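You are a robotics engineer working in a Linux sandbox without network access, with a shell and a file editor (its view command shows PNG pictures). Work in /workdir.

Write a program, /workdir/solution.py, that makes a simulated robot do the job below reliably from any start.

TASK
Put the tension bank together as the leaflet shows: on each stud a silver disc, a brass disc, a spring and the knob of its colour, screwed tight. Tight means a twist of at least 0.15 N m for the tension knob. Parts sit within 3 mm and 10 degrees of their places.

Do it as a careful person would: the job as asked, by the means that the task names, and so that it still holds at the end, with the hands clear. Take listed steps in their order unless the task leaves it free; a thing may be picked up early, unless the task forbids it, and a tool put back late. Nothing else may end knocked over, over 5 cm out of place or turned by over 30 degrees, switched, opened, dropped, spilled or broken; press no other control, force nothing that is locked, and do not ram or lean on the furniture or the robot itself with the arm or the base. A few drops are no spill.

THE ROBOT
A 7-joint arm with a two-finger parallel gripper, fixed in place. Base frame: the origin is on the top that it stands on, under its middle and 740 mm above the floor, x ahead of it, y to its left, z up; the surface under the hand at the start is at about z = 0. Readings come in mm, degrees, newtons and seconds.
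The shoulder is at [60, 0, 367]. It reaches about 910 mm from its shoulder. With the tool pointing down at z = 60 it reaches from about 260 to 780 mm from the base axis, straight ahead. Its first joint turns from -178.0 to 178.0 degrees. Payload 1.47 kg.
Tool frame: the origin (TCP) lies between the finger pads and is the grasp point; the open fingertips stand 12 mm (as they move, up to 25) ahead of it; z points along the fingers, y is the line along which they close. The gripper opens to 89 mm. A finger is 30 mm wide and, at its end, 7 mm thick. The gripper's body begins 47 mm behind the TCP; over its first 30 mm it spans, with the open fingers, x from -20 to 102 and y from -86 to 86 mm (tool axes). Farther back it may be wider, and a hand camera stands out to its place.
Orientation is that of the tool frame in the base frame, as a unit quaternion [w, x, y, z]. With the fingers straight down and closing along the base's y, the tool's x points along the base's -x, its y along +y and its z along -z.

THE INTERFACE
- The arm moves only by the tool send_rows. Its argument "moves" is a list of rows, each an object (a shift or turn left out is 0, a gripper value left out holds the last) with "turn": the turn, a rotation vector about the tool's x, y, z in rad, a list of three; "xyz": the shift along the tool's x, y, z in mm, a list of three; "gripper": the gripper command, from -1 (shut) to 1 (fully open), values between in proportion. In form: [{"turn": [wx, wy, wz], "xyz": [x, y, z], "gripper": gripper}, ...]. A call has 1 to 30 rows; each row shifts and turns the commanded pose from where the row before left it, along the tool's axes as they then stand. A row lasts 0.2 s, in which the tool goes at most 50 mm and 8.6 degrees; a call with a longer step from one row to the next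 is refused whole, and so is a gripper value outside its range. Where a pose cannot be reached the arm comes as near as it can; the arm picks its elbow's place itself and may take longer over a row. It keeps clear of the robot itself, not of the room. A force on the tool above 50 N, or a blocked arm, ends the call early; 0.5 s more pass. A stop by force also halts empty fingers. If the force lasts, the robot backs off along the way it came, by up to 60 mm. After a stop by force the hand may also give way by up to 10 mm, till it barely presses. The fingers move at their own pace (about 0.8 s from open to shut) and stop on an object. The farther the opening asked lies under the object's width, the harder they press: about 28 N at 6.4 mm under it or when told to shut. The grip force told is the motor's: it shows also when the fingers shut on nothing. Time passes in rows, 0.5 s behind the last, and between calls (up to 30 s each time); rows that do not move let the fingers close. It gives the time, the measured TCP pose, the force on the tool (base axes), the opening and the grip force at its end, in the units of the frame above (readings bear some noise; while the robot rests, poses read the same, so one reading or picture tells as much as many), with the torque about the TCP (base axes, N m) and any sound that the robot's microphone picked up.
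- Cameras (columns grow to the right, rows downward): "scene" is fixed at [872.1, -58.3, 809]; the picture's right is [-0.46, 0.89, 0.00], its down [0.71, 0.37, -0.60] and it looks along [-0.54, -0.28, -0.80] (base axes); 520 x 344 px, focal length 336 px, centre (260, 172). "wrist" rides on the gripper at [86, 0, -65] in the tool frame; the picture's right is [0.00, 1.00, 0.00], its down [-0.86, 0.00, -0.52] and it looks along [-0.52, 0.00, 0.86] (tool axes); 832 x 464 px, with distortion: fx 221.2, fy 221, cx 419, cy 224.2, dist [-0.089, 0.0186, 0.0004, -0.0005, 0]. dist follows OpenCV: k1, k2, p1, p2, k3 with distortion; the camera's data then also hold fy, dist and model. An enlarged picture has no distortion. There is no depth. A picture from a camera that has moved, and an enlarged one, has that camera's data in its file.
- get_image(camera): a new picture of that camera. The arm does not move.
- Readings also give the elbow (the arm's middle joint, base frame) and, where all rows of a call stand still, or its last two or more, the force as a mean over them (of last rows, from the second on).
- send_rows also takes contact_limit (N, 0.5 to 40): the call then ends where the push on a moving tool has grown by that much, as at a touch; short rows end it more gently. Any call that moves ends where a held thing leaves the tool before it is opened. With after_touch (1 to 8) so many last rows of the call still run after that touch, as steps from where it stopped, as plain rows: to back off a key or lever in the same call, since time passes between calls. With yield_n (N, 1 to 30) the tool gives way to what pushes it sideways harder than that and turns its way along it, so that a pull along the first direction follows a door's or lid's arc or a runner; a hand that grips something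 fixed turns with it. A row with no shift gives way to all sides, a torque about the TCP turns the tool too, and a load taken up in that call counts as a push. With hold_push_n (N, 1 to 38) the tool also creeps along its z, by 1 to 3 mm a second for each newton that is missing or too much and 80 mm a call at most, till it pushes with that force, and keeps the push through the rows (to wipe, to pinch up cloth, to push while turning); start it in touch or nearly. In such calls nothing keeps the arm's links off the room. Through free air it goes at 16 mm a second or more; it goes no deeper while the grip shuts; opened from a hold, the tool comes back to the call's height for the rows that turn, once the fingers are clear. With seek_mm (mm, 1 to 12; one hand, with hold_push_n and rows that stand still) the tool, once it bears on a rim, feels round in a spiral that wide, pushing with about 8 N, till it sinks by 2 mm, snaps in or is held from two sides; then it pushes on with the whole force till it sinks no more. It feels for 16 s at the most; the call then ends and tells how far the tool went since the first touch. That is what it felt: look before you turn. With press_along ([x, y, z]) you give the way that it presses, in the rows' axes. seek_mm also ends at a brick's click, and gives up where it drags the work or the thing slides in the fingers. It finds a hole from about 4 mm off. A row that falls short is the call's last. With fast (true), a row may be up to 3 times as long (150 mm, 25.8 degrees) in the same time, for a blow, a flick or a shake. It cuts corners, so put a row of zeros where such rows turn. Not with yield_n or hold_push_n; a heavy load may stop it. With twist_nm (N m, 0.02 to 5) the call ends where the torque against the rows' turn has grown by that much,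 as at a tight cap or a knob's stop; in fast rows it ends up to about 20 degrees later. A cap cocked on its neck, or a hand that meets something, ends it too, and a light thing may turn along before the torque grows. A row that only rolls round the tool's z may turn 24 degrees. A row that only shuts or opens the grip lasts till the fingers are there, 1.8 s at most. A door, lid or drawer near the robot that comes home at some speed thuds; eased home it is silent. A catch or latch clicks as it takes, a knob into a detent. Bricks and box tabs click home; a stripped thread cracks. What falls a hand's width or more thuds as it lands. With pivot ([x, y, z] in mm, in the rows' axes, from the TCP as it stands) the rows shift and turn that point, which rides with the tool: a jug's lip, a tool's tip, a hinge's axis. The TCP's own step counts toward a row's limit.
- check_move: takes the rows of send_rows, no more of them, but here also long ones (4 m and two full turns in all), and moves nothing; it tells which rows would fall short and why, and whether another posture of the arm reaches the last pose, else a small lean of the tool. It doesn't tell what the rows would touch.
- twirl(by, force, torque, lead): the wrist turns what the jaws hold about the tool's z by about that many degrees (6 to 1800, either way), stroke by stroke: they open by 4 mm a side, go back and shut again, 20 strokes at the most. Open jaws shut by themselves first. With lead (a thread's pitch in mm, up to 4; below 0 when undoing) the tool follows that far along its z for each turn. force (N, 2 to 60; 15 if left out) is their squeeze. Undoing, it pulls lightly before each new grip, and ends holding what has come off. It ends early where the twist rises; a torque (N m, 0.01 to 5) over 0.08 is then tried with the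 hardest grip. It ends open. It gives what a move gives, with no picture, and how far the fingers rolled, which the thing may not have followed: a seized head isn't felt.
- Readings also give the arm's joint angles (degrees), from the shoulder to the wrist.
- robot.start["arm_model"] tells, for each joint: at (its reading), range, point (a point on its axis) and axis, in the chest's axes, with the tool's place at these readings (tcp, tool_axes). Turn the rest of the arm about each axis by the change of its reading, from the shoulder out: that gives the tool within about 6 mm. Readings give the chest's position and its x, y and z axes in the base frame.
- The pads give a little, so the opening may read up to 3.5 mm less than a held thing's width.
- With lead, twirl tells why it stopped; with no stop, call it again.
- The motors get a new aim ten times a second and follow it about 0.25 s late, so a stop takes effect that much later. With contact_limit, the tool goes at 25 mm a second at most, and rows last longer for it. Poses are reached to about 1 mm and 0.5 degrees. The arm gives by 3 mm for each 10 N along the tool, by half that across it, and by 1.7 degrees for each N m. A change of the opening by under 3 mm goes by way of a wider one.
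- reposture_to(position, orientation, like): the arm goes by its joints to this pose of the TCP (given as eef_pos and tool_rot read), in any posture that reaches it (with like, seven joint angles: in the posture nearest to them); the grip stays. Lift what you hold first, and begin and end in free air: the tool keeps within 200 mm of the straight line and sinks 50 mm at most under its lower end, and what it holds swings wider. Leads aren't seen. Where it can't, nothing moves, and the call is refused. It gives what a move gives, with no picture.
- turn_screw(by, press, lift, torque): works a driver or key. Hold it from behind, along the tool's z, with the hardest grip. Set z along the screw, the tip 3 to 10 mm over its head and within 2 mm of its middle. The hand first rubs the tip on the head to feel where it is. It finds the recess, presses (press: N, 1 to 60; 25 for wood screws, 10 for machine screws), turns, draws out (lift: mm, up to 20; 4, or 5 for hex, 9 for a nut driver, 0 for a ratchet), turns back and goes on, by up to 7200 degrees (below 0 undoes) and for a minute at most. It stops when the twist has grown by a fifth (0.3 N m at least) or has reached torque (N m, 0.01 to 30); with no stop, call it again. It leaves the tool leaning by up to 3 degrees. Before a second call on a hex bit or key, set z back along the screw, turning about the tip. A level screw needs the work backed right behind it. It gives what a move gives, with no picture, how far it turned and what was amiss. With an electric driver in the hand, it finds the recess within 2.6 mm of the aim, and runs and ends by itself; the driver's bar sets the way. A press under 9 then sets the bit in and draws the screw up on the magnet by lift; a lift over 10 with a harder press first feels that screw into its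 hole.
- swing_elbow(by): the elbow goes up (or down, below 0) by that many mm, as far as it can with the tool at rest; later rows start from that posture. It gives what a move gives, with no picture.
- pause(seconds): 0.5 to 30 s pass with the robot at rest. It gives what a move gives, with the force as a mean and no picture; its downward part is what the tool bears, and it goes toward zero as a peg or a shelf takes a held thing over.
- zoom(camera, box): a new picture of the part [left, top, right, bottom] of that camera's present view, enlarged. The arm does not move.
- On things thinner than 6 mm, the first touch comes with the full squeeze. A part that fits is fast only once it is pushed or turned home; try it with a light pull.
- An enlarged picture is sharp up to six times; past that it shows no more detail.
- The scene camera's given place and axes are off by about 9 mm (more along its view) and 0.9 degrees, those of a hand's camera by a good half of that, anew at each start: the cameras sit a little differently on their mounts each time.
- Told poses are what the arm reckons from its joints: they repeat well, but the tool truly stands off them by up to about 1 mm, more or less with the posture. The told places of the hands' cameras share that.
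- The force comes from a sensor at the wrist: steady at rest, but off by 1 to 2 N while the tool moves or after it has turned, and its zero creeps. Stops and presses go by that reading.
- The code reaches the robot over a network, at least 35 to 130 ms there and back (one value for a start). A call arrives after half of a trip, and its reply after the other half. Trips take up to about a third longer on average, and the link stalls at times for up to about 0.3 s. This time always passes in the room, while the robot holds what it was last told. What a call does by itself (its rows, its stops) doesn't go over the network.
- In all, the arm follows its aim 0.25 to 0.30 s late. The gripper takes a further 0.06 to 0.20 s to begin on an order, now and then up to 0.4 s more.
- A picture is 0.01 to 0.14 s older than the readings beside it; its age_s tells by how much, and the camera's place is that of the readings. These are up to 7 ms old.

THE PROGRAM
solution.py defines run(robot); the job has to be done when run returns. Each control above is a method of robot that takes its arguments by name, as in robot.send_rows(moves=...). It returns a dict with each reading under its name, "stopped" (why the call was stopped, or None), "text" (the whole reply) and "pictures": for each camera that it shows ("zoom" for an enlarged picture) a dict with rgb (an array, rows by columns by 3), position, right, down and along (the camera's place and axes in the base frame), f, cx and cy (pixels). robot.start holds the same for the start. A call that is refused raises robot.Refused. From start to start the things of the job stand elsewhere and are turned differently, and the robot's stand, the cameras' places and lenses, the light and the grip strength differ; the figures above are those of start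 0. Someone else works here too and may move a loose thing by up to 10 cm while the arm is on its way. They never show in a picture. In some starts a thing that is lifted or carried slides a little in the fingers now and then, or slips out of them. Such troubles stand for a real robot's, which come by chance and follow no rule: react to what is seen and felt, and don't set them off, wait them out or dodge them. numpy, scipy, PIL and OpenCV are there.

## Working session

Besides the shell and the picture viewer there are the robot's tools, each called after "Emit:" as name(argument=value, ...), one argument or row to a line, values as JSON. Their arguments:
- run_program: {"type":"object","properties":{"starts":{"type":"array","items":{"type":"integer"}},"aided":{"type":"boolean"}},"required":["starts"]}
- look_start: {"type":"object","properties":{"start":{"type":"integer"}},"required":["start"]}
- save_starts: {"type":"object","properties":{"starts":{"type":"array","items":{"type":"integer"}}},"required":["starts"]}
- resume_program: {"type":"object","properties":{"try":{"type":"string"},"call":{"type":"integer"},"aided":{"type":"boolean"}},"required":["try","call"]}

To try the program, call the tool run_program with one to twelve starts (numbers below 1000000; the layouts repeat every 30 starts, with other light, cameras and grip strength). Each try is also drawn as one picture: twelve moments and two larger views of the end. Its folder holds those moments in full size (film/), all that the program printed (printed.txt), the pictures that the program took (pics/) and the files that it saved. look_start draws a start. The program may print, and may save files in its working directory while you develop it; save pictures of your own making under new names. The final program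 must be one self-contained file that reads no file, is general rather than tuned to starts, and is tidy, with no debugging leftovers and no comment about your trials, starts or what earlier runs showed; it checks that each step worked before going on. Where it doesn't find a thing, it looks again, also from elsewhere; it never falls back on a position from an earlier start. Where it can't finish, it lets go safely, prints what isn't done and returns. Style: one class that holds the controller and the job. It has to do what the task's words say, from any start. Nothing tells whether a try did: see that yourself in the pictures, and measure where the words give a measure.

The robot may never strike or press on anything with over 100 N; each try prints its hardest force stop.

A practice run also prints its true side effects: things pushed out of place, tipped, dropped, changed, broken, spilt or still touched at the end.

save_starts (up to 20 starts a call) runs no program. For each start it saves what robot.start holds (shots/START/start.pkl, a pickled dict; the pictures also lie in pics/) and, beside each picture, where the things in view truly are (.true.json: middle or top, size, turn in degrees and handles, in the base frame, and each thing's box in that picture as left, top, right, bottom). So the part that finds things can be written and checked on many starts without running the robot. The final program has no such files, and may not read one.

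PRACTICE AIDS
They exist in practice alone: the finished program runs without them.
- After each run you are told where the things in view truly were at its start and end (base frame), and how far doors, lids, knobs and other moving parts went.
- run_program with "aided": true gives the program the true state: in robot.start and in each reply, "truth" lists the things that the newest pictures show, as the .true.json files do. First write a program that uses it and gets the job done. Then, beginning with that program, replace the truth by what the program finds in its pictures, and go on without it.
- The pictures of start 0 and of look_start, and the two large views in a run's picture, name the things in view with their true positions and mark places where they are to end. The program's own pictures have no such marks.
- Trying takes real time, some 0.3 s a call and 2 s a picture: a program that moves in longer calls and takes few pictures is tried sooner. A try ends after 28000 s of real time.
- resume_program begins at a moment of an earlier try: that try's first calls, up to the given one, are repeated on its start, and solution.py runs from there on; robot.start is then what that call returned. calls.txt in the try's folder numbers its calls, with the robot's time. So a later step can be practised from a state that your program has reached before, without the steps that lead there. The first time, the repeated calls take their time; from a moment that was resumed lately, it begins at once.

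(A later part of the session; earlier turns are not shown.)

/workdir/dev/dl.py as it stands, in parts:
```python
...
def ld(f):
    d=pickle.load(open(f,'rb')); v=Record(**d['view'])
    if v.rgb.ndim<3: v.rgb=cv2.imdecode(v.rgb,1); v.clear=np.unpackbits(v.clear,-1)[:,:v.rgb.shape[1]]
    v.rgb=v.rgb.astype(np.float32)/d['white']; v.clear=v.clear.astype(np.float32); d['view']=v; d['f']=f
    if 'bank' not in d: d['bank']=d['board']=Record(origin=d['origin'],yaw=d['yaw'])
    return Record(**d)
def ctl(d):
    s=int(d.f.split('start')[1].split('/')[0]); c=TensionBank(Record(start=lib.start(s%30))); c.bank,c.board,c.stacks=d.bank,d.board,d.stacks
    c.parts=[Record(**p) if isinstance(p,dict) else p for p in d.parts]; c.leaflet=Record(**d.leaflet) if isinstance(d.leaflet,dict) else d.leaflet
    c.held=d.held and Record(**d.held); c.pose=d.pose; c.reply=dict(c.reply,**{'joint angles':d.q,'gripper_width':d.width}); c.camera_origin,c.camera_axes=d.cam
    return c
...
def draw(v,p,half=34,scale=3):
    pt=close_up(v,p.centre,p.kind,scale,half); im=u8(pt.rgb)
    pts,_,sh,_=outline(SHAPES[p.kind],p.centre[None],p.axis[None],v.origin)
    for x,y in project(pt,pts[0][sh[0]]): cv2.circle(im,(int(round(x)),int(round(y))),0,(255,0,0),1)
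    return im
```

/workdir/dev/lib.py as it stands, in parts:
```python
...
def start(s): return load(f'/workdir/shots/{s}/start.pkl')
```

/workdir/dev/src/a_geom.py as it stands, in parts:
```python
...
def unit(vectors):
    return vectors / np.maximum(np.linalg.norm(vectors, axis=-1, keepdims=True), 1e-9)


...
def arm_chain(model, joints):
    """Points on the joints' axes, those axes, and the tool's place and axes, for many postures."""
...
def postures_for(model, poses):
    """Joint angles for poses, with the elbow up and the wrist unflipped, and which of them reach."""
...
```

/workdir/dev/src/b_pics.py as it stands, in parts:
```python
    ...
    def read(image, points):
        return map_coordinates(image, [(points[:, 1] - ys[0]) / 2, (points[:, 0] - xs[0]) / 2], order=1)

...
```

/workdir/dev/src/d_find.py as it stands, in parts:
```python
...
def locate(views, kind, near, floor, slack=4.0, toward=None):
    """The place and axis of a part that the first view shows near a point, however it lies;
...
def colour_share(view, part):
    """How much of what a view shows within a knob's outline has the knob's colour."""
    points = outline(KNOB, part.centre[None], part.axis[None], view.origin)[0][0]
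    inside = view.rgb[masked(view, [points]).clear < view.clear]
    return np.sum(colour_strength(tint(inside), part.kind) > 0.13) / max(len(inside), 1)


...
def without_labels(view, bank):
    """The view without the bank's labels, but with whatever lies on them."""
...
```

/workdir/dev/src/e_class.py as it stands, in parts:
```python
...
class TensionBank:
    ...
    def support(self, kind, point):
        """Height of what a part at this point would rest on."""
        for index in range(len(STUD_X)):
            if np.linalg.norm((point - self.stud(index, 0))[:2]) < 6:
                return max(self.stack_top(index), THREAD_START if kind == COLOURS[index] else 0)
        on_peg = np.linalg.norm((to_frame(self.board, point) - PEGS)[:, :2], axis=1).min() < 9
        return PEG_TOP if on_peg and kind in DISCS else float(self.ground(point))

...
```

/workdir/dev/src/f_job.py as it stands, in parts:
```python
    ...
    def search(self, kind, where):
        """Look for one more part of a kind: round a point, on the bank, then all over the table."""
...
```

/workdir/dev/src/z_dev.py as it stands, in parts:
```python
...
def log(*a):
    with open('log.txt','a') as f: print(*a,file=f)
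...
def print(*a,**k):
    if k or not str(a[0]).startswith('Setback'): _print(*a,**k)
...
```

```bash
cd /workdir; sed -n 76,175p runs/030_start1046/log.txt | grep -v "^  #" | cut -c1-220; echo ......; sed -n 229,345p runs/030_start1046/log.txt | cut -c1-260
```

```text
SETBACK <run_path>.Setback: chaos
SEARCH silver [381 496 120]
 pic 18 scan [344 436 188 57 10]
FOUND 1 silver [358.3 552.0 24.3] ax[-0.22 -0.19 0.96] s0.63 ; silver [356.0 614.8 18.5] ax[0.00 0.00 1.00] s0.66 ; silver [420.8 549.9 18.5] ax[0.00 0.00 1.00] s0.65 ; silver [380.1 516.4 16.3] ax[-0.03 0.03 1.00] s0.83
MOUNT silver 0
 pic 19 examine [347 461 119 58 5]
A silver [379.9 516.5 10.5] ax[-0.00 -0.00 -1.00] s0.83 TRUE lower tension disc d[-0.9 0.5 0.5] tilt 180
GRASP silver [379.9 516.5 10.5] ax[-0.00 -0.00 -1.00] s0.83 [375.5 523.2 34.1 123.2 0.0] 42 True TRUE lower tension disc d[-0.9 0.5 0.5] tilt 180
 pic 20 pick [376 523 72 123 0]
GRASP silver [380.1 516.7 10.5] ax[-0.00 -0.00 -1.00] s0.83 [375.7 523.4 34.1 123.2 0.0] 42 False TRUE lower tension disc d[-1.1 0.3 0.5] tilt 180
SETDOWN silver [-8.1 -0.0 23.4] ax[0.00 0.00 1.00] s0.00
SLIDING [-7.0 -23.8 0.0] 14 [212.1 520.8 40.2 73.6 60.0]
SEARCH silver [210 513 33]
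 pic 21 scan [191 446 188 74 10]
FOUND 1 silver [358.3 552.0 24.3] ax[-0.22 -0.19 0.96] s0.63 ; silver [356.0 614.8 18.5] ax[0.00 0.00 1.00] s0.66 ; silver [420.8 549.9 18.5] ax[0.00 0.00 1.00] s0.65 ; silver [216.3 531.9 16.3] ax[0.00 -0.05 1.00] s0.86
MOUNT silver 0
 pic 22 examine [199 471 120 74 5]
A silver [216.1 531.8 10.5] ax[0.00 0.00 1.00] s0.86 TRUE lower tension disc d[-0.1 -0.8 0.5] tilt 180
GRASP silver [216.1 531.8 10.5] ax[-0.00 -0.00 -1.00] s0.86 [218.4 539.5 34.1 73.6 0.0] 50 True TRUE lower tension disc d[-0.1 -0.8 0.5] tilt 180
 pic 23 pick [218 540 72 74 0]
GRASP silver [216.9 531.7 10.5] ax[-0.00 -0.00 -1.00] s0.86 [219.2 539.4 34.1 73.6 0.0] 50 False TRUE lower tension disc d[-0.9 -0.7 0.5] tilt 180
SETDOWN silver [-9.3 -0.0 22.5] ax[-0.00 -0.00 1.00] s0.00
SLIDING [-5.7 -24.1 0.0] 14 [182.8 520.6 41.0 76.7 59.9]
SEARCH silver [181 515 34]
 pic 24 scan [166 447 188 77 10]
FOUND 1 silver [358.3 552.0 24.3] ax[-0.22 -0.19 0.96] s0.63 ; silver [356.0 614.8 18.5] ax[0.00 0.00 1.00] s0.66 ; silver [420.8 549.9 18.5] ax[0.00 0.00 1.00] s0.65 ; silver [187.6 541.7 16.3] ax[0.05 -0.03 1.00] s0.85
MOUNT silver 0
 pic 25 examine [174 479 120 77 5]
A silver [188.0 541.9 10.5] ax[-0.00 -0.00 -1.00] s0.85 TRUE lower tension disc d[-1.0 0.1 0.5] tilt 180
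GRASP silver [188.0 541.9 10.5] ax[-0.00 -0.00 -1.00] s0.85 [189.8 549.7 34.1 76.7 0.0] 50 True TRUE lower tension disc d[-1.0 0.1 0.5] tilt 180
 pic 26 pick [190 550 72 77 0]
GRASP silver [187.9 542.0 10.5] ax[-0.00 -0.00 -1.00] s0.85 [189.7 549.8 34.1 76.7 0.0] 50 False TRUE lower tension disc d[-0.9 0.0 0.5] tilt 180
SETDOWN silver [-10.3 -0.0 22.6] ax[-0.00 -0.00 1.00] s0.00
SLIDING [-5.7 -24.1 0.0] 14 [183.3 521.0 41.7 76.8 60.3]
SEARCH silver [182 515 34]
 pic 27 scan [166 447 189 77 10]
FOUND 1 silver [358.3 552.0 24.3] ax[-0.22 -0.19 0.96] s0.63 ; silver [356.0 614.8 18.5] ax[0.00 0.00 1.00] s0.66 ; silver [420.8 549.9 18.5] ax[0.00 0.00 1.00] s0.65 ; silver [180.0 507.7 10.5] ax[0.00 -0.00 1.00] s0.54
MOUNT silver 0
......
SETBACK <run_path>.Setback: chaos
  #182 send_rows t299 r0.7 [341.4 422.5 119.7] q [57 32 -1 147 -0 -44 0] w49.6 F [-0.2 0.1 0.3] 
SEARCH silver [341 422 120]
  #183 reposture_to t302 r1.2 [303.8 363.3 208.2] q [54 -1 2 143 0 28 -0] w49.6 F [0.1 0.1 -0.2] 
 pic 35 scan [304 363 208 56 10]
FOUND 1 silver [358.3 552.0 24.3] ax[-0.22 -0.19 0.96] s0.63 ; silver [180.0 507.7 10.5] ax[0.00 -0.00 1.00] s0.54 ; silver [346.1 429.9 36.3] ax[-0.24 -0.28 0.93] s0.71
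MOUNT silver 1
  #185 reposture_to t307 r2.0 [311.4 375.4 136.9] q [54 14 2 137 -1 24 1] w49.6 F [-0.3 0.0 -0.1] 
 pic 36 examine [311 375 137 56 5]
  #187 reposture_to t309 r1.2 [354.1 416.9 155.4] q [65 29 -4 107 -17 57 -44] w49.6 F [0.1 0.0 0.2] 
 pic 37 examine [354 417 155 117 -20]
A silver [346.3 430.3 36.3] ax[-0.24 -0.25 0.94] s0.71 TRUE lower tension disc d[-1.3 -0.3 -0.3] tilt 20
  #189 send_rows t316 r3.4 [354.2 416.6 155.2] q [65 29 -4 107 -17 57 -44] w41.6 F [-0.2 0.0 0.3] 
  #190 reposture_to t318 r1.3 [341.6 436.5 119.8] q [43 26 11 122 20 28 -86] w41.6 F [-0.4 0.3 0.1] 
  #192 send_rows t319 r0.9 [342.3 436.7 96.3] q [43 30 12 122 20 25 -87] w41.6 F [-0.2 -0.1 0.1] 
GRASP silver [346.3 430.3 36.3] ax[0.24 0.25 -0.94] s0.71 [342.1 436.6 58.5 121.4 15.0] 42 True TRUE lower tension disc d[-1.3 -0.3 -0.3] tilt 20
 pic 38 pick [342 437 97 121 15]
  #194 send_rows t324 r2.7 [342.2 436.8 120.2] q [43 26 12 122 20 28 -86] w41.6 F [-0.1 0.1 -0.1] 
  #195 reposture_to t325 r0.8 [340.9 436.4 120.0] q [50 27 5 120 15 31 -84] w41.6 F [0.3 0.7 0.1] 
  #197 send_rows t326 r0.8 [341.6 437.4 94.9] q [50 30 5 120 15 28 -85] w41.6 F [-0.2 -0.1 -0.1] 
GRASP silver [347.0 429.5 34.0] ax[0.23 0.34 -0.91] s0.71 [341.2 436.7 56.9 126.3 10.0] 42 True TRUE lower tension disc d[-2.0 0.5 2.0] tilt 20
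 pic 39 pick [341 437 95 126 10]
  #199 send_rows t332 r3.3 [341.4 436.6 120.0] q [50 27 5 120 14 31 -83] w41.6 F [-0.3 0.0 -0.1] 
  #200 reposture_to t337 r3.0 [341.6 436.8 119.9] q [51 27 4 120 15 31 96] w41.6 F [0.3 0.0 -0.2] 
  #202 send_rows t338 r0.8 [340.7 436.8 97.9] q [50 30 5 120 16 28 94] w41.6 F [0.0 0.2 0.0] 
GRASP silver [346.8 429.9 34.7] ax[0.22 0.35 -0.91] s0.71 [341.4 436.7 60.0 -53.7 -10.0] 42 True TRUE lower tension disc d[-1.8 0.1 1.3] tilt 20
 pic 40 pick [341 437 98 -54 -10]
  #204 send_rows t342 r2.2 [341.1 436.6 120.1] q [51 27 4 120 15 31 96] w41.6 F [0.0 -0.2 0.0] 
  #205 reposture_to t346 r2.0 [343.3 434.8 119.5] q [64 33 -3 108 -14 49 -45] w41.6 F [-0.1 -0.1 -0.2] 
  #207 send_rows t347 r0.7 [344.3 436.1 98.5] q [64 35 -3 107 -14 47 -44] w41.6 F [0.1 0.0 0.1] 
GRASP silver [346.5 430.3 36.5] ax[0.36 0.27 -0.90] s0.71 [343.4 435.5 60.1 116.3 -15.0] 42 True TRUE lower tension disc d[-1.5 -0.3 -0.5] tilt 20
 pic 41 pick [343 435 98 116 -15]
SETBACK <run_path>.Setback: a silver disc has moved, or is hidden from over it
  #209 send_rows t349 r1.1 [343.2 435.1 120.4] q [64 32 -3 108 -14 50 -45] w41.6 F [-0.3 0.0 -0.1] 
MOUNT silver 1
  #210 reposture_to t351 r1.3 [311.9 375.9 137.5] q [56 14 1 137 -1 24 0] w41.6 F [0.1 0.1 0.4] 
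 pic 42 examine [312 376 138 56 5]
  #212 reposture_to t354 r1.6 [354.7 417.5 155.2] q [65 29 -4 106 -17 57 -44] w41.6 F [-0.1 -0.2 -0.1] 
 pic 43 examine [355 418 155 116 -20]
A silver [346.5 430.1 36.3] ax[-0.24 -0.25 0.94] s0.71 TRUE lower tension disc d[-1.5 -0.1 -0.3] tilt 20
  #214 reposture_to t360 r3.3 [340.3 437.4 119.9] q [50 27 5 120 14 31 -84] w41.6 F [0.0 0.2 0.2] 
  #216 send_rows t361 r0.8 [341.1 437.8 95.9] q [50 30 5 120 15 28 -85] w41.6 F [-0.2 0.0 0.1] 
GRASP silver [346.5 430.1 36.3] ax[0.24 0.25 -0.94] s0.71 [340.6 437.6 57.8 126.3 10.0] 42 True TRUE lower tension disc d[-1.5 -0.1 -0.3] tilt 20
 pic 44 pick [341 438 96 126 10]
GRASP silver [346.9 429.8 34.8] ax[0.21 0.34 -0.92] s0.71 [341.3 436.8 59.2 126.3 10.0] 42 False TRUE lower tension disc d[-1.9 0.2 1.2] tilt 20
  #219 send_rows t366 r0.9 [341.4 436.5 83.1] q [50 32 6 120 15 26 -85] w41.6 F [0.2 0.0 0.0] 
  #220 send_rows t370 r1.9 [341.5 437.6 58.6] q [49 36 6 119 15 23 -86] w41.6 F [0.1 0.0 0.0] 
  #221 send_rows t371 r3.1 [341.0 439.2 68.3] q [50 34 6 118 14 25 -85] w14.1 F [-5.6 -4.8 19.2] 
  #222 send_rows t372 r3.8 [344.1 440.8 71.0] q [49 34 6 119 15 24 -85] w5.7 F [3.2 4.3 3.1] 
SETBACK <run_path>.Setback: a move ended early (it was hindered)
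  #223 send_rows t374 r3.5 [345.0 440.6 120.9] q [49 27 6 119 13 31 -84] w0.0 F [0.0 -0.4 -0.3] stopped in row 3: the held thing left the tool
MOUNT silver 1
SETBACK NoneType: None
  #224 send_rows t375 r1.2 [344.6 440.9 120.6] q [49 27 6 119 13 31 -83] w50.0 F [0.1 0.0 -0.1] 
SEARCH silver [345 441 121]
  #225 reposture_to t378 r1.8 [308.8 381.7 208.4] q [58 2 -1 139 1 28 -1] w50.0 F [-0.2 0.0 -0.2] 
 pic 45 scan [309 382 208 57 10]
FOUND 1 silver [358.3 552.0 24.3] ax[-0.22 -0.19 0.96] s0.63 ; silver [180.0 507.7 10.5] ax[0.00 -0.00 1.00] s0.54 ; silver [328.4 417.2 30.5] ax[0.00 0.00 1.00] s0.64
  #227 reposture_to t386 r3.9 [294.4 362.6 131.5] q [57 12 -0 141 0 22 -0] w50.0 F [-0.1 -0.2 0.0] 
 pic 46 examine [294 363 132 57 5]
A silver [328.6 417.4 30.5] ax[-0.00 -0.00 -1.00] s0.64 TRUE lower tension disc d[-0.6 -0.4 0.5] tilt 180
SETBACK <run_path>.Setback: found no way to take a silver disc
MOUNT silver 1
  #229 reposture_to t397 r4.6 [294.6 362.7 131.8] q [57 12 -0 141 0 22 -0] w50.0 F [0.0 0.3 0.1] 
 pic 47 examine [295 363 132 57 5]
A silver [328.7 417.4 30.5] ax[-0.00 -0.00 -1.00] s0.64 TRUE lower tension disc d[-0.7 -0.4 0.5] tilt 180
SETBACK <run_path>.Setback: found no way to take a silver disc
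MOUNT silver 1
  #231 reposture_to t408 r6.6 [261.3 328.1 124.5] q [58 7 0 151 -0 17 0] w50.0 F [0.0 0.1 -0.3] 
 pic 48 examine [261 328 124 58 5]
  #233 reposture_to t410 r1.5 [302.5 371.0 142.3] q [65 20 -2 123 -21 50 -40] w50.0 F [0.1 0.2 -0.3] 
 pic 49 examine [302 371 142 119 -20]
  #235 reposture_to t414 r2.0 [279.2 383.1 142.3] q [49 20 5 124 19 50 41] w50.0 F [0.4 0.2 -0.1] 
 pic 50 examine [279 383 142 -1 -20]
  #237 reposture_to t416 r1.2 [262.4 342.7 170.9] q [54 2 5 145 -3 32 33] w50.0 F [-0.4 0.1 -0.2] 
  #238 reposture_to t418 r1.3 [245.6 301.4 119.9] q [56 7 2 170 -1 -23 0] w50.0 F [-0.2 0.0 -0.2] 
  #240 send_rows t419 r0.8 [245.7 301.9 96.5] q [58 15 1 169 2 -29 -1] w50.0 F [-0.1 0.1 0.2] 
 pic 51 examine [246 302 96 59 25]
  #242 send_rows t422 r1.5 [245.9 301.6 120.0] q [57 8 2 170 1 -23 -1] w50.0 F [-0.1 0.0 -0.2] 
  #243 reposture_to t424 r1.2 [258.6 323.2 208.4] q [56 -12 3 155 1 27 -1] w50.0 F [-0.3 0.1 -0.2] 
 pic 52 scan [259 323 208 59 10]
SETBACK <run_path>.Setback: a green knob is not where it was
MOUNT silver 1
  #245 reposture_to t428 r2.6 [295.7 363.4 131.3] q [55 12 2 141 -1 22 1] w50.0 F [-0.1 -0.1 -0.1] 
 pic 53 examine [296 363 131 57 5]
A silver [329.0 417.3 30.5] ax[-0.00 -0.00 -1.00] s0.64 TRUE lower tension disc d[-1.0 -0.3 0.5] tilt 180
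  #247 send_rows t437 r4.2 [295.3 363.1 131.6] q [55 12 2 141 -1 21 1] w42.0 F [-0.2 0.2 -0.2] 
  #248 reposture_to t441 r3.0 [330.4 406.1 120.2] q [59 25 -2 121 -4 38 144] w42.0 F [-0.2 0.0 -0.1] 
  #250 send_rows t442 r0.7 [330.4 406.4 93.0] q [59 29 -2 120 -4 35 144] w42.0 F [0.0 -0.1 -0.1] 
GRASP silver [329.0 417.3 30.5] ax[-0.00 -0.00 -1.00] s0.64 [330.4 406.4 55.1 -82.8 5.0] 42 True TRUE lower tension disc d[-1.0 -0.3 0.5] tilt 180
 pic 54 pick [330 406 93 -83 5]
GRASP silver [328.6 417.2 30.5] ax[-0.00 -0.00 -1.00] s0.64 [330.0 406.3 55.1 -82.8 5.0] 42 False TRUE lower tension disc d[-0.6 -0.2 0.5] tilt 180
  #253 send_rows t447 r0.7 [330.3 406.6 78.4] q [59 31 -2 120 -4 33 144] w42.0 F [-0.2 -0.2 -0.2] 
  #254 send_rows t450 r4.5 [330.3 407.2 53.4] q [59 35 -2 119 -4 30 144] w42.0 F [-0.2 -0.2 0.6] stopped in row 16: the force on the tool changed by as much as was asked
  #255 send_rows t452 r2.9 [330.4 407.7 54.3] q [59 34 -2 119 -4 30 144] w31.3 F [-0.7 -0.9 3.5] 
  #256 send_rows t453 r2.5 [329.7 406.8 61.3] q [59 33 -2 120 -4 31 144] w31.3 F [0.0 0.0 -0.3] 
SETDOWN silver [-11.6 0.0 22.9] ax[-0.09 0.00 1.00] s0.00
  #257 send_rows t454 r1.5 [330.0 406.9 120.1] q [59 25 -2 120 -4 38 144] w31.3 F [0.1 -0.1 0.0] 
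  #258 reposture_to t456 r2.5 [286.1 479.1 160.3] q [85 25 -10 118 -48 42 119] w31.3 F [0.1 0.3 0.0] 
REFUSED reposture_to it found no way there; nothing moved
  check would fall short: row 12 (row 12: joint 5, 7 at its end (1 is at the shoulder); short by 2.0 mm and 3.0 degrees; another posture of the arm reaches the last pose)
REFUSED reposture_to it found no way there; nothing moved
  #263 send_rows t462 r6.2 [182.5 579.0 119.7] q [-0 91 68 127 -175 47 90] w31.3 F [0.1 0.3 -0.1] 
  check would fall short: row 1, 2, 3, 4 (row 1: joint 5 at its end (1 is at the shoulder); short by 15.0 mm and 0.0 degrees; another posture of the arm reaches the last pose)
ELBOW
  check would fall short: row 11, 12, 13 (row 11: the arm is stretched; short by 0.0 mm and 6.0 degrees; another posture of the arm reaches the last pose)
  #266 swing_elbow t464 r1.0 [182.4 579.0 119.6] q [-0 90 68 127 -175 47 90] w31.3 F [0.2 0.4 -0.1] out of reach, approached as far as the arm can: row 1
ELBOW
  check would fall short: row 11, 12, 13 (row 11: the arm is stretched; short by 0.0 mm and 6.0 degrees; another posture of the arm reaches the last pose)
  #268 swing_elbow t466 r0.8 [182.4 579.0 119.6] q [-0 90 68 127 -175 47 90] w31.3 F [0.1 0.3 -0.1] out of reach, approached as far as the arm can: row 1
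ELBOW
  check would fall short: row 11, 12, 13 (row 11: the arm is stretched; short by 0.0 mm and 6.0 degrees; another posture of the arm reaches the last pose)
  #270 swing_elbow t469 r0.8 [182.5 579.0 119.6] q [-0 90 68 127 -175 47 90] w31.3 F [0.0 0.3 -0.1] out of reach, approached as far as the arm can: row 1
ELBOW
  check would fall short: row 11, 12, 13 (row 11: the arm is stretched; short by 0.0 mm and 6.0 degrees; another posture of the arm reaches the last pose)
  #272 swing_elbow t471 r1.0 [182.4 579.0 119.6] q [-0 90 68 127 -175 47 90] w31.3 F [-0.1 0.2 -0.1] out of reach, approached as far as the arm can: row 1
ELBOW
```

```bash
cd /workdir; for r in 020 021 022 023 024 025 026 027 028 029 030; do echo -n "$r: refused "; cat runs/${r}_*/log.txt 2>/dev/null | grep -c REFUSED | tr '\n' ' '; echo -n " repostures "; cat runs/${r}_*/log.txt 2>/dev/null | grep -c "# *[0-9]* reposture_to"; done; grep -h -B1 -A3 REFUSED runs/030_*/log.txt runs/028_*/log.txt | cut -c1-170 | head -90
```

```text
020: refused 702  repostures 2309
021: refused 0  repostures 0
022: refused 0  repostures 0
023: refused 0  repostures 0
024: refused 0  repostures 0
025: refused 0  repostures 0
026: refused 0  repostures 0
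027: refused 1  repostures 18
028: refused 3  repostures 1405
029: refused 0  repostures 0
030: refused 6  repostures 1210
  #413 send_rows t620 r1.7 [470.4 244.6 119.7] q [35 24 -1 122 -13 40 -49] w17.6 F [0.0 0.0 -0.2] 
REFUSED reposture_to it found no way there; nothing moved
  #416 send_rows t623 r3.7 [569.4 229.1 119.5] q [-50 69 62 121 74 18 -161] w17.6 F [0.1 -0.1 -0.2] 
  #418 send_rows t625 r1.5 [569.0 229.9 67.0] q [-47 76 57 116 72 18 -165] w17.6 F [-0.1 -0.1 -0.2] 
  #419 send_rows t628 r3.0 [569.3 229.5 43.0] q [-46 79 55 113 71 19 -167] w17.6 F [0.1 0.0 0.0] 
--
  #258 reposture_to t456 r2.5 [286.1 479.1 160.3] q [85 25 -10 118 -48 42 119] w31.3 F [0.1 0.3 0.0] 
REFUSED reposture_to it found no way there; nothing moved
  check would fall short: row 12 (row 12: joint 5, 7 at its end (1 is at the shoulder); short by 2.0 mm and 3.0 degrees; another posture of the arm reaches the last pose)
REFUSED reposture_to it found no way there; nothing moved
  #263 send_rows t462 r6.2 [182.5 579.0 119.7] q [-0 91 68 127 -175 47 90] w31.3 F [0.1 0.3 -0.1] 
  check would fall short: row 1, 2, 3, 4 (row 1: joint 5 at its end (1 is at the shoulder); short by 15.0 mm and 0.0 degrees; another posture of the arm reaches the last 
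ELBOW
--
 pic 12 scan [83 -344 212 -86 20]
REFUSED reposture_to it found no way there; nothing moved
  #34 send_rows t62 r1.0 [101.8 -159.5 235.6] q [-87 -55 10 172 10 73 2] w88.8 F [-1.1 -0.3 -0.5] 
 pic 13 scan [102 -160 235 -88 -10]
  #36 reposture_to t65 r2.3 [354.8 -274.7 189.4] q [-52 5 6 134 8 48 36] w88.8 F [-0.7 0.0 -0.3] 
--
  #312 send_rows t480 r1.3 [585.0 -192.0 120.4] q [-19 33 -1 107 1 39 -0] w31.6 F [0.0 -0.4 0.4] 
REFUSED reposture_to it found no way there; nothing moved
  #315 send_rows t483 r2.8 [550.8 -180.1 120.4] q [-21 48 1 142 0 -70 -1] w31.6 F [0.7 -0.6 0.0] 
  #317 send_rows t484 r1.1 [550.8 -180.7 66.6] q [-21 59 0 135 -0 -74 -0] w31.6 F [0.5 -0.3 0.1] 
  #318 send_rows t488 r6.2 [550.6 -180.6 41.4] q [-21 64 0 131 -0 -76 -0] w31.2 F [-0.2 -0.1 -0.6] stopped in row 16: the force on the tool changed by as much as was aske
--
  #342 send_rows t530 r1.7 [584.4 -204.1 119.7] q [-21 34 -0 106 0 40 0] w31.6 F [0.0 0.1 -0.1] 
REFUSED reposture_to it found no way there; nothing moved
  #345 send_rows t533 r2.8 [551.1 -179.9 120.0] q [-20 47 0 142 0 -69 0] w31.6 F [0.6 -0.3 -0.5] 
  #347 send_rows t534 r1.3 [551.1 -180.1 67.0] q [-20 59 -0 135 0 -74 0] w31.6 F [0.4 -0.3 -0.7] 
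  #348 send_rows t538 r5.1 [551.4 -180.3 42.0] q [-20 64 -0 131 0 -75 0] w31.6 F [0.1 0.0 -0.1] stopped in row 15: the force on the tool changed by as much as was asked
--
 pic 12 scan [85 -340 211 -86 20]
REFUSED reposture_to it found no way there; nothing moved
  #30 send_rows t56 r1.9 [102.9 -155.7 236.8] q [-86 -57 10 172 10 74 2] w89.0 F [-0.5 -0.7 -0.3] 
 pic 13 scan [104 -156 237 -88 -10]
  #32 reposture_to t59 r2.6 [355.6 -275.2 189.5] q [-52 5 7 134 8 48 36] w89.0 F [-0.5 -0.8 -0.1] 
--
  #349 send_rows t563 r2.4 [357.1 -323.5 119.8] q [-58 15 10 142 69 17 -112] w30.7 F [0.0 -0.1 -0.1] 
REFUSED reposture_to it found no way there; nothing moved
  #352 send_rows t566 r4.3 [258.8 -338.6 136.2] q [-42 11 -7 141 137 -5 -127] w30.7 F [0.1 0.2 -0.4] 
 pic 68 thread_on [259 -339 136 -60 25]
HOLD brass [-14.9 0.0 24.5] ax[0.42 -0.00 -0.91] s0.00 -> brass [-16.7 0.4 26.1] ax[0.43 0.01 -0.90] s0.00 [0.63 0.53 0.49 0.50 0.16 0.64 0.55 0.49 0.52 0.15 0.62 0.54 0.
--
 pic 12 scan [83 -344 212 -86 20]
REFUSED reposture_to it found no way there; nothing moved
  #30 send_rows t53 r1.6 [101.6 -159.3 235.2] q [-87 -55 10 172 10 73 2] w88.8 F [-0.6 -0.5 -0.3] 
 pic 13 scan [102 -159 235 -88 -10]
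  #32 reposture_to t56 r2.4 [355.1 -274.9 189.1] q [-53 5 7 134 8 48 36] w88.8 F [-0.5 -0.5 -0.2] 
```

```bash
cd /workdir; cat > dev/t_lv2.py <<'E'
import sys,glob,re
for d in sorted(sum([glob.glob('runs/%s_*'%r) for r in sys.argv[1:]],[])):
    L=open(d+'/log.txt').read().split('\n')
    for i,l in enumerate(L):
        if l.startswith('SLIDING') and (' 14 ' in l or ' 10 ' in l):
            sd=[x for x in L[:i] if x.startswith('SETDOWN')][-1]
            a=[x for x in L[i:] if x.startswith('A ')][:1]
            nxt=[x for x in L[i+1:i+5] if x.startswith('  #')]
            print(d[5:],sd[8:55],'|',l[8:].split('] ')[0]+']',l.split('[')[-1],'|',a and (a[0][2:8],a[0].split('TRUE')[-1][-9:]))
E
python3 dev/t_lv2.py 026 027 028 030
```

```text
028_start106 silver [-11.5 -0.0 21.8] ax[-0.22 0.00 0.98] s0 | [-25.1 -3.7 0.0] 623.9 83.4 39.9 8.8 58.0] | ('silver', '5] tilt 0')
028_start106 silver [-9.8 0.0 22.6] ax[-0.00 -0.00 1.00] s0. | [-21.8 -3.2 0.0] 620.6 82.3 41.0 8.3 60.2] | ('silver', '5] tilt 0')
028_start117 silver [-8.0 0.0 22.4] ax[0.00 0.00 1.00] s0.00 | [-19.9 9.5 0.0] 595.4 -254.2 39.0 -25.6 60.1] | ('silver', '5] tilt 0')
028_start121 brass [-12.4 0.0 22.6] ax[0.00 0.00 1.00] s0.00 | [-19.2 10.8 0.0] 511.9 -254.6 45.1 -29.3 60.0] | ('brass ', '5] tilt 0')
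028_start121 brass [-7.5 0.0 22.4] ax[0.00 0.00 1.00] s0.00 | [-19.2 10.8 0.0] 510.2 -254.5 41.2 -29.1 59.8] | ('brass ', '5] tilt 0')
028_start121 brass [-8.4 -0.0 22.4] ax[-0.00 -0.00 1.00] s0. | [-19.2 10.8 0.0] 510.4 -253.9 41.7 -29.3 59.9] | ('brass ', '5] tilt 0')
028_start68 brass [-9.6 -0.0 21.7] ax[0.00 0.00 1.00] s0.00 | [-21.1 -6.5 0.0] 641.6 180.7 41.6 17.2 59.8] | ('brass ', '5] tilt 0')
028_start90 brass [-9.5 -0.0 21.8] ax[-0.00 0.00 1.00] s0.0 | [-20.7 7.6 0.0] 551.9 -181.4 42.3 -20.3 60.2] | []
030_start1006 brass [-8.8 -0.0 22.5] ax[-0.00 -0.00 1.00] s0. | [-24.5 -3.6 0.0] 621.6 83.2 42.2 8.3 60.0] | ('brass ', '5] tilt 0')
030_start1046 silver [-8.1 -0.0 23.4] ax[0.00 0.00 1.00] s0.0 | [-7.0 -23.8 0.0] 212.1 520.8 40.2 73.6 60.0] | ('silver', ' tilt 180')
030_start1046 silver [-9.3 -0.0 22.5] ax[-0.00 -0.00 1.00] s0 | [-5.7 -24.1 0.0] 182.8 520.6 41.0 76.7 59.9] | ('silver', ' tilt 180')
030_start1046 silver [-10.3 -0.0 22.6] ax[-0.00 -0.00 1.00] s | [-5.7 -24.1 0.0] 183.3 521.0 41.7 76.8 60.3] | ('silver', '5] tilt 0')
030_start90 brass [-13.3 0.0 22.2] ax[-0.09 0.00 1.00] s0.0 | [-23.3 8.5 0.0] 551.3 -180.6 44.4 -20.2 65.5] | ('brass ', ' tilt 180')
030_start90 brass [-8.8 0.0 21.9] ax[-0.01 -0.00 1.00] s0.0 | [-23.3 8.5 0.0] 550.6 -180.6 41.4 -20.2 60.4] | ('brass ', ' tilt 180')
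030_start90 brass [-9.0 0.0 21.9] ax[0.00 0.00 1.00] s0.00 | [-23.3 8.5 0.0] 551.4 -180.3 42.0 -20.3 60.1] | ('brass ', ' tilt 180')
030_start90 brass [-9.3 0.0 21.9] ax[-0.01 0.00 1.00] s0.00 | [-23.3 8.5 0.0] 552.4 -180.3 40.9 -20.1 60.5] | ('brass ', ' tilt 180')
030_start90 brass [-8.8 -0.0 21.9] ax[-0.00 0.00 1.00] s0.0 | [-23.3 8.5 0.0] 550.5 -180.1 41.6 -20.1 60.0] | ('brass ', '5] tilt 0')
```

```bash
cd /workdir; for f in 030_start90 030_start1046 028_start90 028_start121 030_start1006; do echo == $f; grep -A3 -B1 "^SLIDING.* 1[04] " runs/$f/log.txt | cut -c1-330 | head -16; done; tail -5 runs/028_start90/log.txt | cut -c1-200
```

```text
== 030_start90
  #268 send_rows t406 r3.9 [551.3 -180.6 44.4] q [-20 68 -1 129 0 -82 1] w32.0 F [0.4 0.1 0.1] stopped in row 15: the force on the tool changed by as much as was asked
SLIDING [-23.3 8.5 0.0] 14 [551.3 -180.6 44.4 -20.2 65.5]
  #269 send_rows t408 r7.9 [537.7 -175.5 31.8] q [-19 71 -1 128 1 -86 1] w0.0 F [0.5 0.5 0.9] stopped in row 11: the held thing left the tool
  #270 send_rows t410 r3.1 [537.9 -175.1 32.0] q [-19 71 -1 128 1 -86 1] w46.0 F [-0.5 0.4 -0.6] 
  #271 send_rows t411 r1.0 [538.1 -175.6 61.8] q [-19 65 -1 133 1 -84 1] w46.0 F [0.0 -0.2 -0.4] 
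--
  #318 send_rows t488 r6.2 [550.6 -180.6 41.4] q [-21 64 0 131 -0 -76 -0] w31.2 F [-0.2 -0.1 -0.6] stopped in row 16: the force on the tool changed by as much as was asked
SLIDING [-23.3 8.5 0.0] 14 [550.6 -180.6 41.4 -20.2 60.4]
  #319 send_rows t492 r9.8 [533.6 -174.2 32.7] q [-21 68 0 132 -0 -81 -0] w0.0 F [5.4 -1.3 10.9] 
  #320 send_rows t494 r4.1 [533.6 -174.3 32.6] q [-21 68 0 132 -0 -81 -0] w46.0 F [0.2 -0.1 0.2] 
  #321 send_rows t495 r2.1 [527.4 -172.1 55.0] q [-20 62 0 137 -0 -79 -0] w46.0 F [0.3 -0.1 -0.1] 
--
  #348 send_rows t538 r5.1 [551.4 -180.3 42.0] q [-20 64 -0 131 0 -75 0] w31.6 F [0.1 0.0 -0.1] stopped in row 15: the force on the tool changed by as much as was asked
SLIDING [-23.3 8.5 0.0] 14 [551.4 -180.3 42.0 -20.3 60.1]
  #349 send_rows t541 r15.3 [536.4 -176.2 32.7] q [-20 68 -0 131 -0 -81 0] w0.0 F [7.8 -3.5 14.9] 
  #350 send_rows t543 r5.4 [536.1 -176.1 32.6] q [-20 68 -0 131 -0 -81 0] w46.0 F [-0.5 0.0 -0.2] 
== 030_start1046
  #76 send_rows t132 r4.1 [212.1 520.8 40.2] q [74 64 -0 128 -0 -72 0] w31.5 F [0.0 0.1 -0.2] stopped in row 16: the force on the tool changed by as much as was asked
SLIDING [-7.0 -23.8 0.0] 14 [212.1 520.8 40.2 73.6 60.0]
  #77 send_rows t135 r10.9 [208.9 507.4 33.1] q [74 68 0 128 0 -78 0] w30.9 F [3.9 9.7 15.0] 
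  #78 send_rows t137 r3.7 [208.7 507.0 33.0] q [74 68 0 128 0 -78 -0] w46.0 F [-0.1 0.1 -0.2] 
  #79 send_rows t139 r1.6 [205.5 497.6 51.5] q [74 62 0 134 0 -76 -0] w46.0 F [0.1 0.0 -0.1] 
--
  #101 send_rows t174 r3.5 [182.8 520.6 41.0] q [76 64 1 130 0 -73 -1] w30.9 F [0.0 -0.1 0.0] stopped in row 15: the force on the tool changed by as much as was asked
SLIDING [-5.7 -24.1 0.0] 14 [182.8 520.6 41.0 76.7 59.9]
  #102 send_rows t177 r9.7 [179.9 508.8 33.2] q [85 68 -8 129 1 -78 9] w30.9 F [1.8 8.4 12.1] out of reach, approached as far as the arm can: row 13 (row 13: the arm would meet the robot's body; short by 1.0 mm and 0.0 degrees)
  #103 send_rows t179 r5.1 [179.9 508.7 33.1] q [85 68 -8 129 1 -78 9] w45.1 F [0.0 -0.2 0.0] 
  #104 send_rows t182 r3.8 [178.0 500.7 53.2] q [114 73 -36 135 2 -76 41] w45.1 F [-0.1 -0.1 -0.3] 
--
  #126 send_rows t216 r4.6 [183.3 521.0 41.7] q [75 64 2 129 -0 -74 -2] w30.9 F [-0.1 -0.2 0.6] stopped in row 15: the force on the tool changed by as much as was asked
SLIDING [-5.7 -24.1 0.0] 14 [183.3 521.0 41.7 76.8 60.3]
  #127 send_rows t220 r10.3 [179.7 506.9 33.1] q [90 68 -12 130 2 -78 14] w30.9 F [1.7 5.4 12.7] out of reach, approached as far as the arm can: row 14 (row 14: the arm would meet the robot's body; short by 1.0 mm and 0.0 degrees)
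  #128 send_rows t221 r3.1 [179.7 506.7 33.1] q [90 68 -12 130 2 -78 13] w44.7 F [-0.2 0.1 0.1] 
== 028_start90
  #396 send_rows t600 r6.5 [551.9 -181.4 42.3] q [-20 64 -0 131 -0 -75 1] w31.6 F [0.1 0.3 0.0] stopped in row 15: the force on the tool changed by as much as was asked
SLIDING [-20.7 7.6 0.0] 10 [551.9 -181.4 42.3 -20.3 60.2]
  #397 send_rows t603 r16.5 [534.3 -175.7 39.4] q [-20 66 -0 133 1 -80 0] w30.8 F [1.5 -1.5 10.6] 
  #398 send_rows t605 r5.7 [534.1 -175.7 39.5] q [-20 66 -0 133 1 -80 0] w46.0 F [0.2 -0.1 0.1] 
  #399 send_rows t606 r1.6 [531.9 -174.2 86.5] q [-20 55 -1 141 -0 -76 1] w46.0 F [0.1 -0.2 0.3] 
== 028_start121
  #220 send_rows t333 r6.2 [511.9 -254.6 45.1] q [-29 63 -0 133 -0 -76 0] w32.0 F [0.2 0.1 0.2] stops so far: 1, the hardest at 50 N | stopped in row 15: the force on the tool changed by as much as was asked
SLIDING [-19.2 10.8 0.0] 10 [511.9 -254.6 45.1 -29.3 60.0]
  #221 send_rows t336 r13.5 [495.3 -243.3 40.2] q [-29 65 -0 135 -0 -80 0] w30.7 F [0.8 2.1 7.8] stops so far: 1, the hardest at 50 N
  #222 send_rows t338 r4.9 [495.0 -243.1 40.0] q [-29 65 -0 135 -0 -80 0] w46.1 F [0.0 0.2 0.1] stops so far: 1, the hardest at 50 N
  #223 send_rows t339 r1.6 [493.0 -244.3 88.1] q [-29 54 -1 142 -0 -76 0] w46.1 F [0.0 0.1 0.1] stops so far: 1, the hardest at 50 N
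--
  #319 send_rows t520 r7.8 [510.2 -254.5 41.2] q [-29 64 -1 132 -0 -76 1] w31.4 F [-0.2 0.2 0.4] stops so far: 1, the hardest at 50 N | stopped in row 15: the force on the tool changed by as much as was asked
SLIDING [-19.2 10.8 0.0] 10 [510.2 -254.5 41.2 -29.1 59.8]
  #320 send_rows t523 r14.9 [491.3 -243.2 37.2] q [-29 66 -1 135 -0 -81 1] w30.7 F [-1.6 0.5 8.2] stops so far: 1, the hardest at 50 N
  #321 send_rows t525 r5.7 [491.1 -243.1 37.1] q [-29 66 -1 135 -0 -81 1] w45.1 F [-0.1 0.0 -0.1] stops so far: 1, the hardest at 50 N
  #322 send_rows t526 r2.0 [491.1 -243.4 86.3] q [-28 55 -1 142 -0 -77 1] w45.1 F [0.1 0.0 -0.2] stops so far: 1, the hardest at 50 N
--
  #388 send_rows t631 r6.4 [510.4 -253.9 41.7] q [-29 64 0 132 0 -76 -0] w30.7 F [-0.2 0.1 0.5] stops so far: 1, the hardest at 50 N | stopped in row 15: the force on the tool changed by as much as was asked
SLIDING [-19.2 10.8 0.0] 10 [510.4 -253.9 41.7 -29.3 59.9]
  #389 send_rows t634 r15.9 [492.4 -243.9 38.6] q [-30 66 0 134 -0 -81 0] w30.7 F [-0.5 0.2 8.7] stops so far: 1, the hardest at 50 N
  #390 send_rows t636 r5.1 [492.1 -243.8 38.5] q [-30 66 0 134 -0 -81 0] w45.1 F [0.1 0.0 0.2] stops so far: 1, the hardest at 50 N
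== 030_start1006
  #249 send_rows t365 r4.5 [621.6 83.2 42.2] q [9 64 -0 124 0 -68 0] w32.1 F [-0.1 0.0 0.4] stopped in row 16: the force on the tool changed by as much as was asked
SLIDING [-24.5 -3.6 0.0] 14 [621.6 83.2 42.2 8.3 60.0]
  #250 send_rows t368 r9.3 [600.3 78.1 33.3] q [9 66 -0 126 0 -73 0] w30.9 F [-0.4 -2.1 11.6] 
  #251 send_rows t370 r3.4 [600.2 78.1 33.2] q [9 66 -0 126 0 -73 0] w45.9 F [0.4 0.2 0.0] 
  #252 send_rows t372 r1.4 [597.1 79.2 56.4] q [9 61 -0 130 -0 -71 0] w45.9 F [0.0 0.1 -0.1] 
 pic 126 examine [465 -155 96 -20 25]
  #533 send_rows t924 r3.5 [465.6 -154.7 119.8] q [-20 15 -2 155 -4 -15 3] w46.0 F [-0.6 -0.1 0.3] 
  #534 reposture_to t926 r1.8 [488.5 -163.3 186.9] q [-26 6 5 140 -0 25 -0] w46.0 F [-0.3 0.0 0.0] 
 pic 127 scan [488 -163 187 -21 10]
SETBACK <run_path>.Setback: a yellow knob is not where it was
```

```bash
cd /workdir; export OMP_NUM_THREADS=1 OPENBLAS_NUM_THREADS=1; cat dev/dl.py; cat > dev/t_sink.py <<'E'
exec(open('dev/dl.py').read())
import re,glob
def sink(arm,q0,q1):
    at=arm_chain(arm,np.linspace(q0,q1,30))[2]; d=at-at[0]; u=unit(at[-1]-at[0]); t=np.clip(d@u,0,np.linalg.norm(at[-1]-at[0]))
    return min(at[0,2],at[-1,2])-at[:,2].min(), np.linalg.norm(d-t[:,None]*u,axis=1).max()
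arm=lib.start(0)['arm_model']
for q0,goal in (([-19,33,-1,107,1,39,0],[550.8,-180.1,120,-20,60]),([85,25,-10,118,-48,42,119],[182.5,579,120,78,60]),([-58,15,10,142,69,17,-112],[259,-339,136,-60,25])):
    q1=postures_for(arm,np.array([goal],float))[0][0]; print(q1.round(),sink(arm,np.array(q0,float),q1))
S=[]
for f in glob.glob('runs/030_*/log.txt')+glob.glob('runs/028_*/log.txt'):
    last=None
    for l in open(f):
        m=re.search(r'#\d+ (\w+) .* q \[([^\]]*)\]',l)
        if m:
            q=np.array(m[2].split(),float)
            if m[1]=='reposture_to' and last is not None: S.append((*sink(arm,last,q),np.abs(q-last).max()))
            last=q
S=np.array(S); print(len(S),np.sort(S[:,0])[-25:].round(),np.sort(S[:,1])[-10:].round())
E
python3 dev/t_sink.py
```

```text
import sys; sys.path.insert(0,'/workdir/dev')
import lib, glob, pickle, time
from lib import montage
exec(''.join(open('/workdir/dev/src/%s.py'%n).read() for n in ('a_geom','b_pics','c_fit','d_find','e_class','f_job') if glob.glob('/workdir/dev/src/%s.py'%n)))
np.set_printoptions(precision=2,suppress=True,linewidth=200)
def ld(f):
    d=pickle.load(open(f,'rb')); v=Record(**d['view'])
    if v.rgb.ndim<3: v.rgb=cv2.imdecode(v.rgb,1); v.clear=np.unpackbits(v.clear,-1)[:,:v.rgb.shape[1]]
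    v.rgb=v.rgb.astype(np.float32)/d['white']; v.clear=v.clear.astype(np.float32); d['view']=v; d['f']=f
    if 'bank' not in d: d['bank']=d['board']=Record(origin=d['origin'],yaw=d['yaw'])
    return Record(**d)
def ctl(d):
    s=int(d.f.split('start')[1].split('/')[0]); c=TensionBank(Record(start=lib.start(s%30))); c.bank,c.board,c.stacks=d.bank,d.board,d.stacks
    c.parts=[Record(**p) if isinstance(p,dict) else p for p in d.parts]; c.leaflet=Record(**d.leaflet) if isinstance(d.leaflet,dict) else d.leaflet
    c.held=d.held and Record(**d.held); c.pose=d.pose; c.reply=dict(c.reply,**{'joint angles':d.q,'gripper_width':d.width}); c.camera_origin,c.camera_axes=d.cam
    return c
def u8(rgb,g=.75): return np.ascontiguousarray((255*np.clip(rgb/255,0,1)**g).astype(np.uint8))
def shown(v):
    im=u8(v.rgb); c=np.asarray(v.clear)>.5; e=cv2.morphologyEx(c.astype(np.uint8),cv2.MORPH_GRADIENT,disc(1))>0; im[e]=(255,0,0); return im
def draw(v,p,half=34,scale=3):
    pt=close_up(v,p.centre,p.kind,scale,half); im=u8(pt.rgb)
    pts,_,sh,_=outline(SHAPES[p.kind],p.centre[None],p.axis[None],v.origin)
    for x,y in project(pt,pts[0][sh[0]]): cv2.circle(im,(int(round(x)),int(round(y))),0,(255,0,0),1)
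    return im
[-20.  47.   0. 142.  -0. -69.  -0.] (np.float64(46.3710552798197), np.float64(56.96025300135747))
[ 78.  49.  -0. 130.   0. -59.   0.] (np.float64(37.426602649539404), np.float64(49.493161978229324))
[-59.   7.  -0. 164.   1. -15.  -0.] (np.float64(4.326573848134231), np.float64(20.481929036581953))
2605 [40. 41. 41. 43. 43. 43. 45. 46. 46. 47. 47. 47. 48. 48. 50. 53. 53. 55. 55. 57. 57. 58. 61. 62. 66.] [118. 119. 119. 119. 152. 153. 158. 224. 238. 239.]
```

```bash
cd /workdir; grep -n -v "^  #" runs/030_start1006/log.txt | tail -75 | cut -c1-200 | grep -v " pic .* scan"
```

```text
274:SEARCH brass [663 239 119]
277:FOUND 1 yellow [530.8 97.4 16.0] ax[-0.00 -0.00 1.00] s0.76 ; brass [805.3 321.0 22.5] ax[0.04 -0.01 1.00] s0.63 ; brass [691.2 243.7 10.4] ax[-0.00 -0.00 1.00] s0.70
278:MOUNT brass 2
281: pic 43 examine [629 218 104 21 5]
282:A brass [691.0 243.1 10.5] ax[0.00 0.00 1.00] s0.70 TRUE upper tension disc d[-0.0 -0.1 0.5] tilt 180
286:GRASP brass [691.0 243.1 10.5] ax[-0.00 -0.00 -1.00] s0.70 [699.0 244.0 33.1 6.1 0.0] 50 True TRUE upper tension disc d[-0.0 -0.1 0.5] tilt 180
287: pic 44 pick [699 244 71 6 0]
288:GRASP brass [691.1 243.0 10.5] ax[-0.00 -0.00 -1.00] s0.70 [699.1 243.9 33.1 6.1 0.0] 50 False TRUE upper tension disc d[-0.1 -0.0 0.5] tilt 180
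293:SETDOWN brass [-8.8 -0.0 22.5] ax[-0.00 -0.00 1.00] s0.00
298:SLIDING [-24.5 -3.6 0.0] 14 [621.6 83.2 42.2 8.3 60.0]
304:SEARCH brass [612 82 37]
308:FOUND 1 yellow [530.8 97.4 16.0] ax[-0.00 -0.00 1.00] s0.76 ; brass [805.3 321.0 22.5] ax[0.04 -0.01 1.00] s0.63 ; brass [610.4 79.5 14.5] ax[0.16 -0.06 0.99] s0.56
309:MOUNT brass 2
312: pic 46 examine [731 287 103 23 15]
313:A brass [804.8 319.5 18.5] ax[0.00 0.00 1.00] s0.63 TRUE upper tension disc d[0.2 0.5 0.5] tilt 0
318:GRASP brass [804.8 319.5 18.5] ax[0.00 0.00 1.00] s0.63 [801.8 318.2 38.4 23.2 25.0] 50 True TRUE upper tension disc d[0.2 0.5 0.5] tilt 0
319: pic 47 pick [802 318 76 23 25]
320:GRASP brass [805.2 319.3 18.5] ax[0.00 0.00 1.00] s0.63 [802.1 318.0 38.4 23.2 25.0] 50 False TRUE upper tension disc d[-0.2 0.7 0.5] tilt 0
327: pic 48 thread_on [575 234 128 24 25]
328:HOLD brass [-6.3 0.0 19.8] ax[0.43 0.00 -0.90] s0.00 -> brass [-7.9 0.3 21.6] ax[0.44 0.01 -0.90] s0.00 [0.62 0.52 0.48 0.44 0.17 0.64 0.54 0.47 0.48 0.17 0.61 0.55 0.45 0.49 0.17] TRUE upper tens
329:SHIFT True [1, 3] [-0.63 -0.05 0.00] total [-0.8 -0.5 0.0] 0.00
332:HOLE brass 1 [0.00 0.00]
336: pic 49 foot_on_stud [575 235 130 24 25]
337:SITS brass -1.5 views 1 [0.64 0.63]
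338:MOUNT brass 3
341: pic 50 examine [545 69 108 8 5]
342:A brass [610.6 79.1 10.5] ax[0.00 0.00 1.00] s0.56 TRUE upper tension disc d[0.4 -0.1 0.5] tilt 0
347:GRASP brass [610.6 79.1 10.5] ax[0.00 0.00 1.00] s0.56 [610.6 79.1 34.1 8.2 0.0] 50 True TRUE upper tension disc d[0.4 -0.1 0.5] tilt 0
348: pic 51 pick [611 79 72 8 0]
349:GRASP brass [610.7 79.0 10.5] ax[0.00 0.00 1.00] s0.56 [610.7 79.0 34.1 8.2 0.0] 50 False TRUE upper tension disc d[0.3 -0.0 0.5] tilt 0
356:CHAOS drop brass
359:SETBACK <run_path>.Setback: chaos
361:SEARCH brass [633 180 120]
364:FOUND 1 yellow [530.8 97.4 16.0] ax[-0.00 -0.00 1.00] s0.76 ; yellow [631.2 185.4 43.3] ax[-0.13 0.99 -0.01] s0.60
365:MOUNT brass 3
368: pic 53 examine [466 83 110 12 5]
369:A yellow [530.7 96.8 16.0] ax[0.00 0.00 1.00] s0.76 TRUE tension knob d[0.3 0.2 0.0] tilt 0
370:SETBACK <run_path>.Setback: what looked like a brass disc is a yellow knob
372:MOUNT brass 3
374: pic 54 examine [568 164 137 18 5]
376: pic 55 examine [628 165 157 78 -20]
378: pic 56 examine [615 198 157 -42 -20]
381: pic 57 examine [542 155 109 18 25]
382:A yellow [629.0 185.5 22.0] ax[0.05 0.99 -0.10] s0.60 TRUE upper tension disc d[0.0 0.5 -0.0] tilt 60
383:SETBACK <run_path>.Setback: what looked like a brass disc is a yellow knob
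385:MOUNT brass 3
386:SEARCH brass [544 235 0]
402:FEEL brass 2 0
408:FEEL brass 1 0
414:FEEL brass 0 0
420:FEEL brass 3 0
459:FOUND 20 
```

```bash
cd /workdir; export OMP_NUM_THREADS=1 OPENBLAS_NUM_THREADS=1; cat > dev/t_a.py <<'E'
exec(open('dev/dl.py').read())
ims=[]
for n in (54,55,56,57):
    d=ld('runs/030_start1006/v%03d.pkl'%n); c=ctl(d); v=without_labels(d.view,c.bank)
    for k in ('brass','yellow'):
        p=locate([v],k,d.centre,c.support(k,d.centre)); print(n,k,p.centre,p.axis,'%.2f'%p.score,'%.2f'%colour_share(v,p)); ims.append(draw(v,p))
from PIL import Image
Image.fromarray(np.vstack([np.hstack(ims[0::2]),np.hstack(ims[1::2])])).save('dev/m.png')
E
python3 dev/t_a.py
```

```text
54 brass [628.26 185.93  16.31] [-0.03  0.76 -0.65] 0.35 0.80
54 yellow [628.96 185.52  22.  ] [ 0.05  0.99 -0.1 ] 0.56 0.98
55 brass [624.93 170.41  10.4 ] [ 0. -0.  1.] 0.09 0.25
55 yellow [630.76 182.7   22.  ] [ 0.04 -0.92  0.38] 0.28 0.39
56 brass [628.8  186.03  21.39] [0.58 0.37 0.73] 0.39 0.96
56 yellow [627.17 190.06  23.33] [ 0.08 -0.94 -0.34] 0.40 0.97
57 brass [629.54 185.71  21.39] [-0.04 -0.87  0.5 ] 0.42 0.85
57 yellow [628.27 183.66  22.  ] [-0.07  1.    0.  ] 0.50 0.98
```

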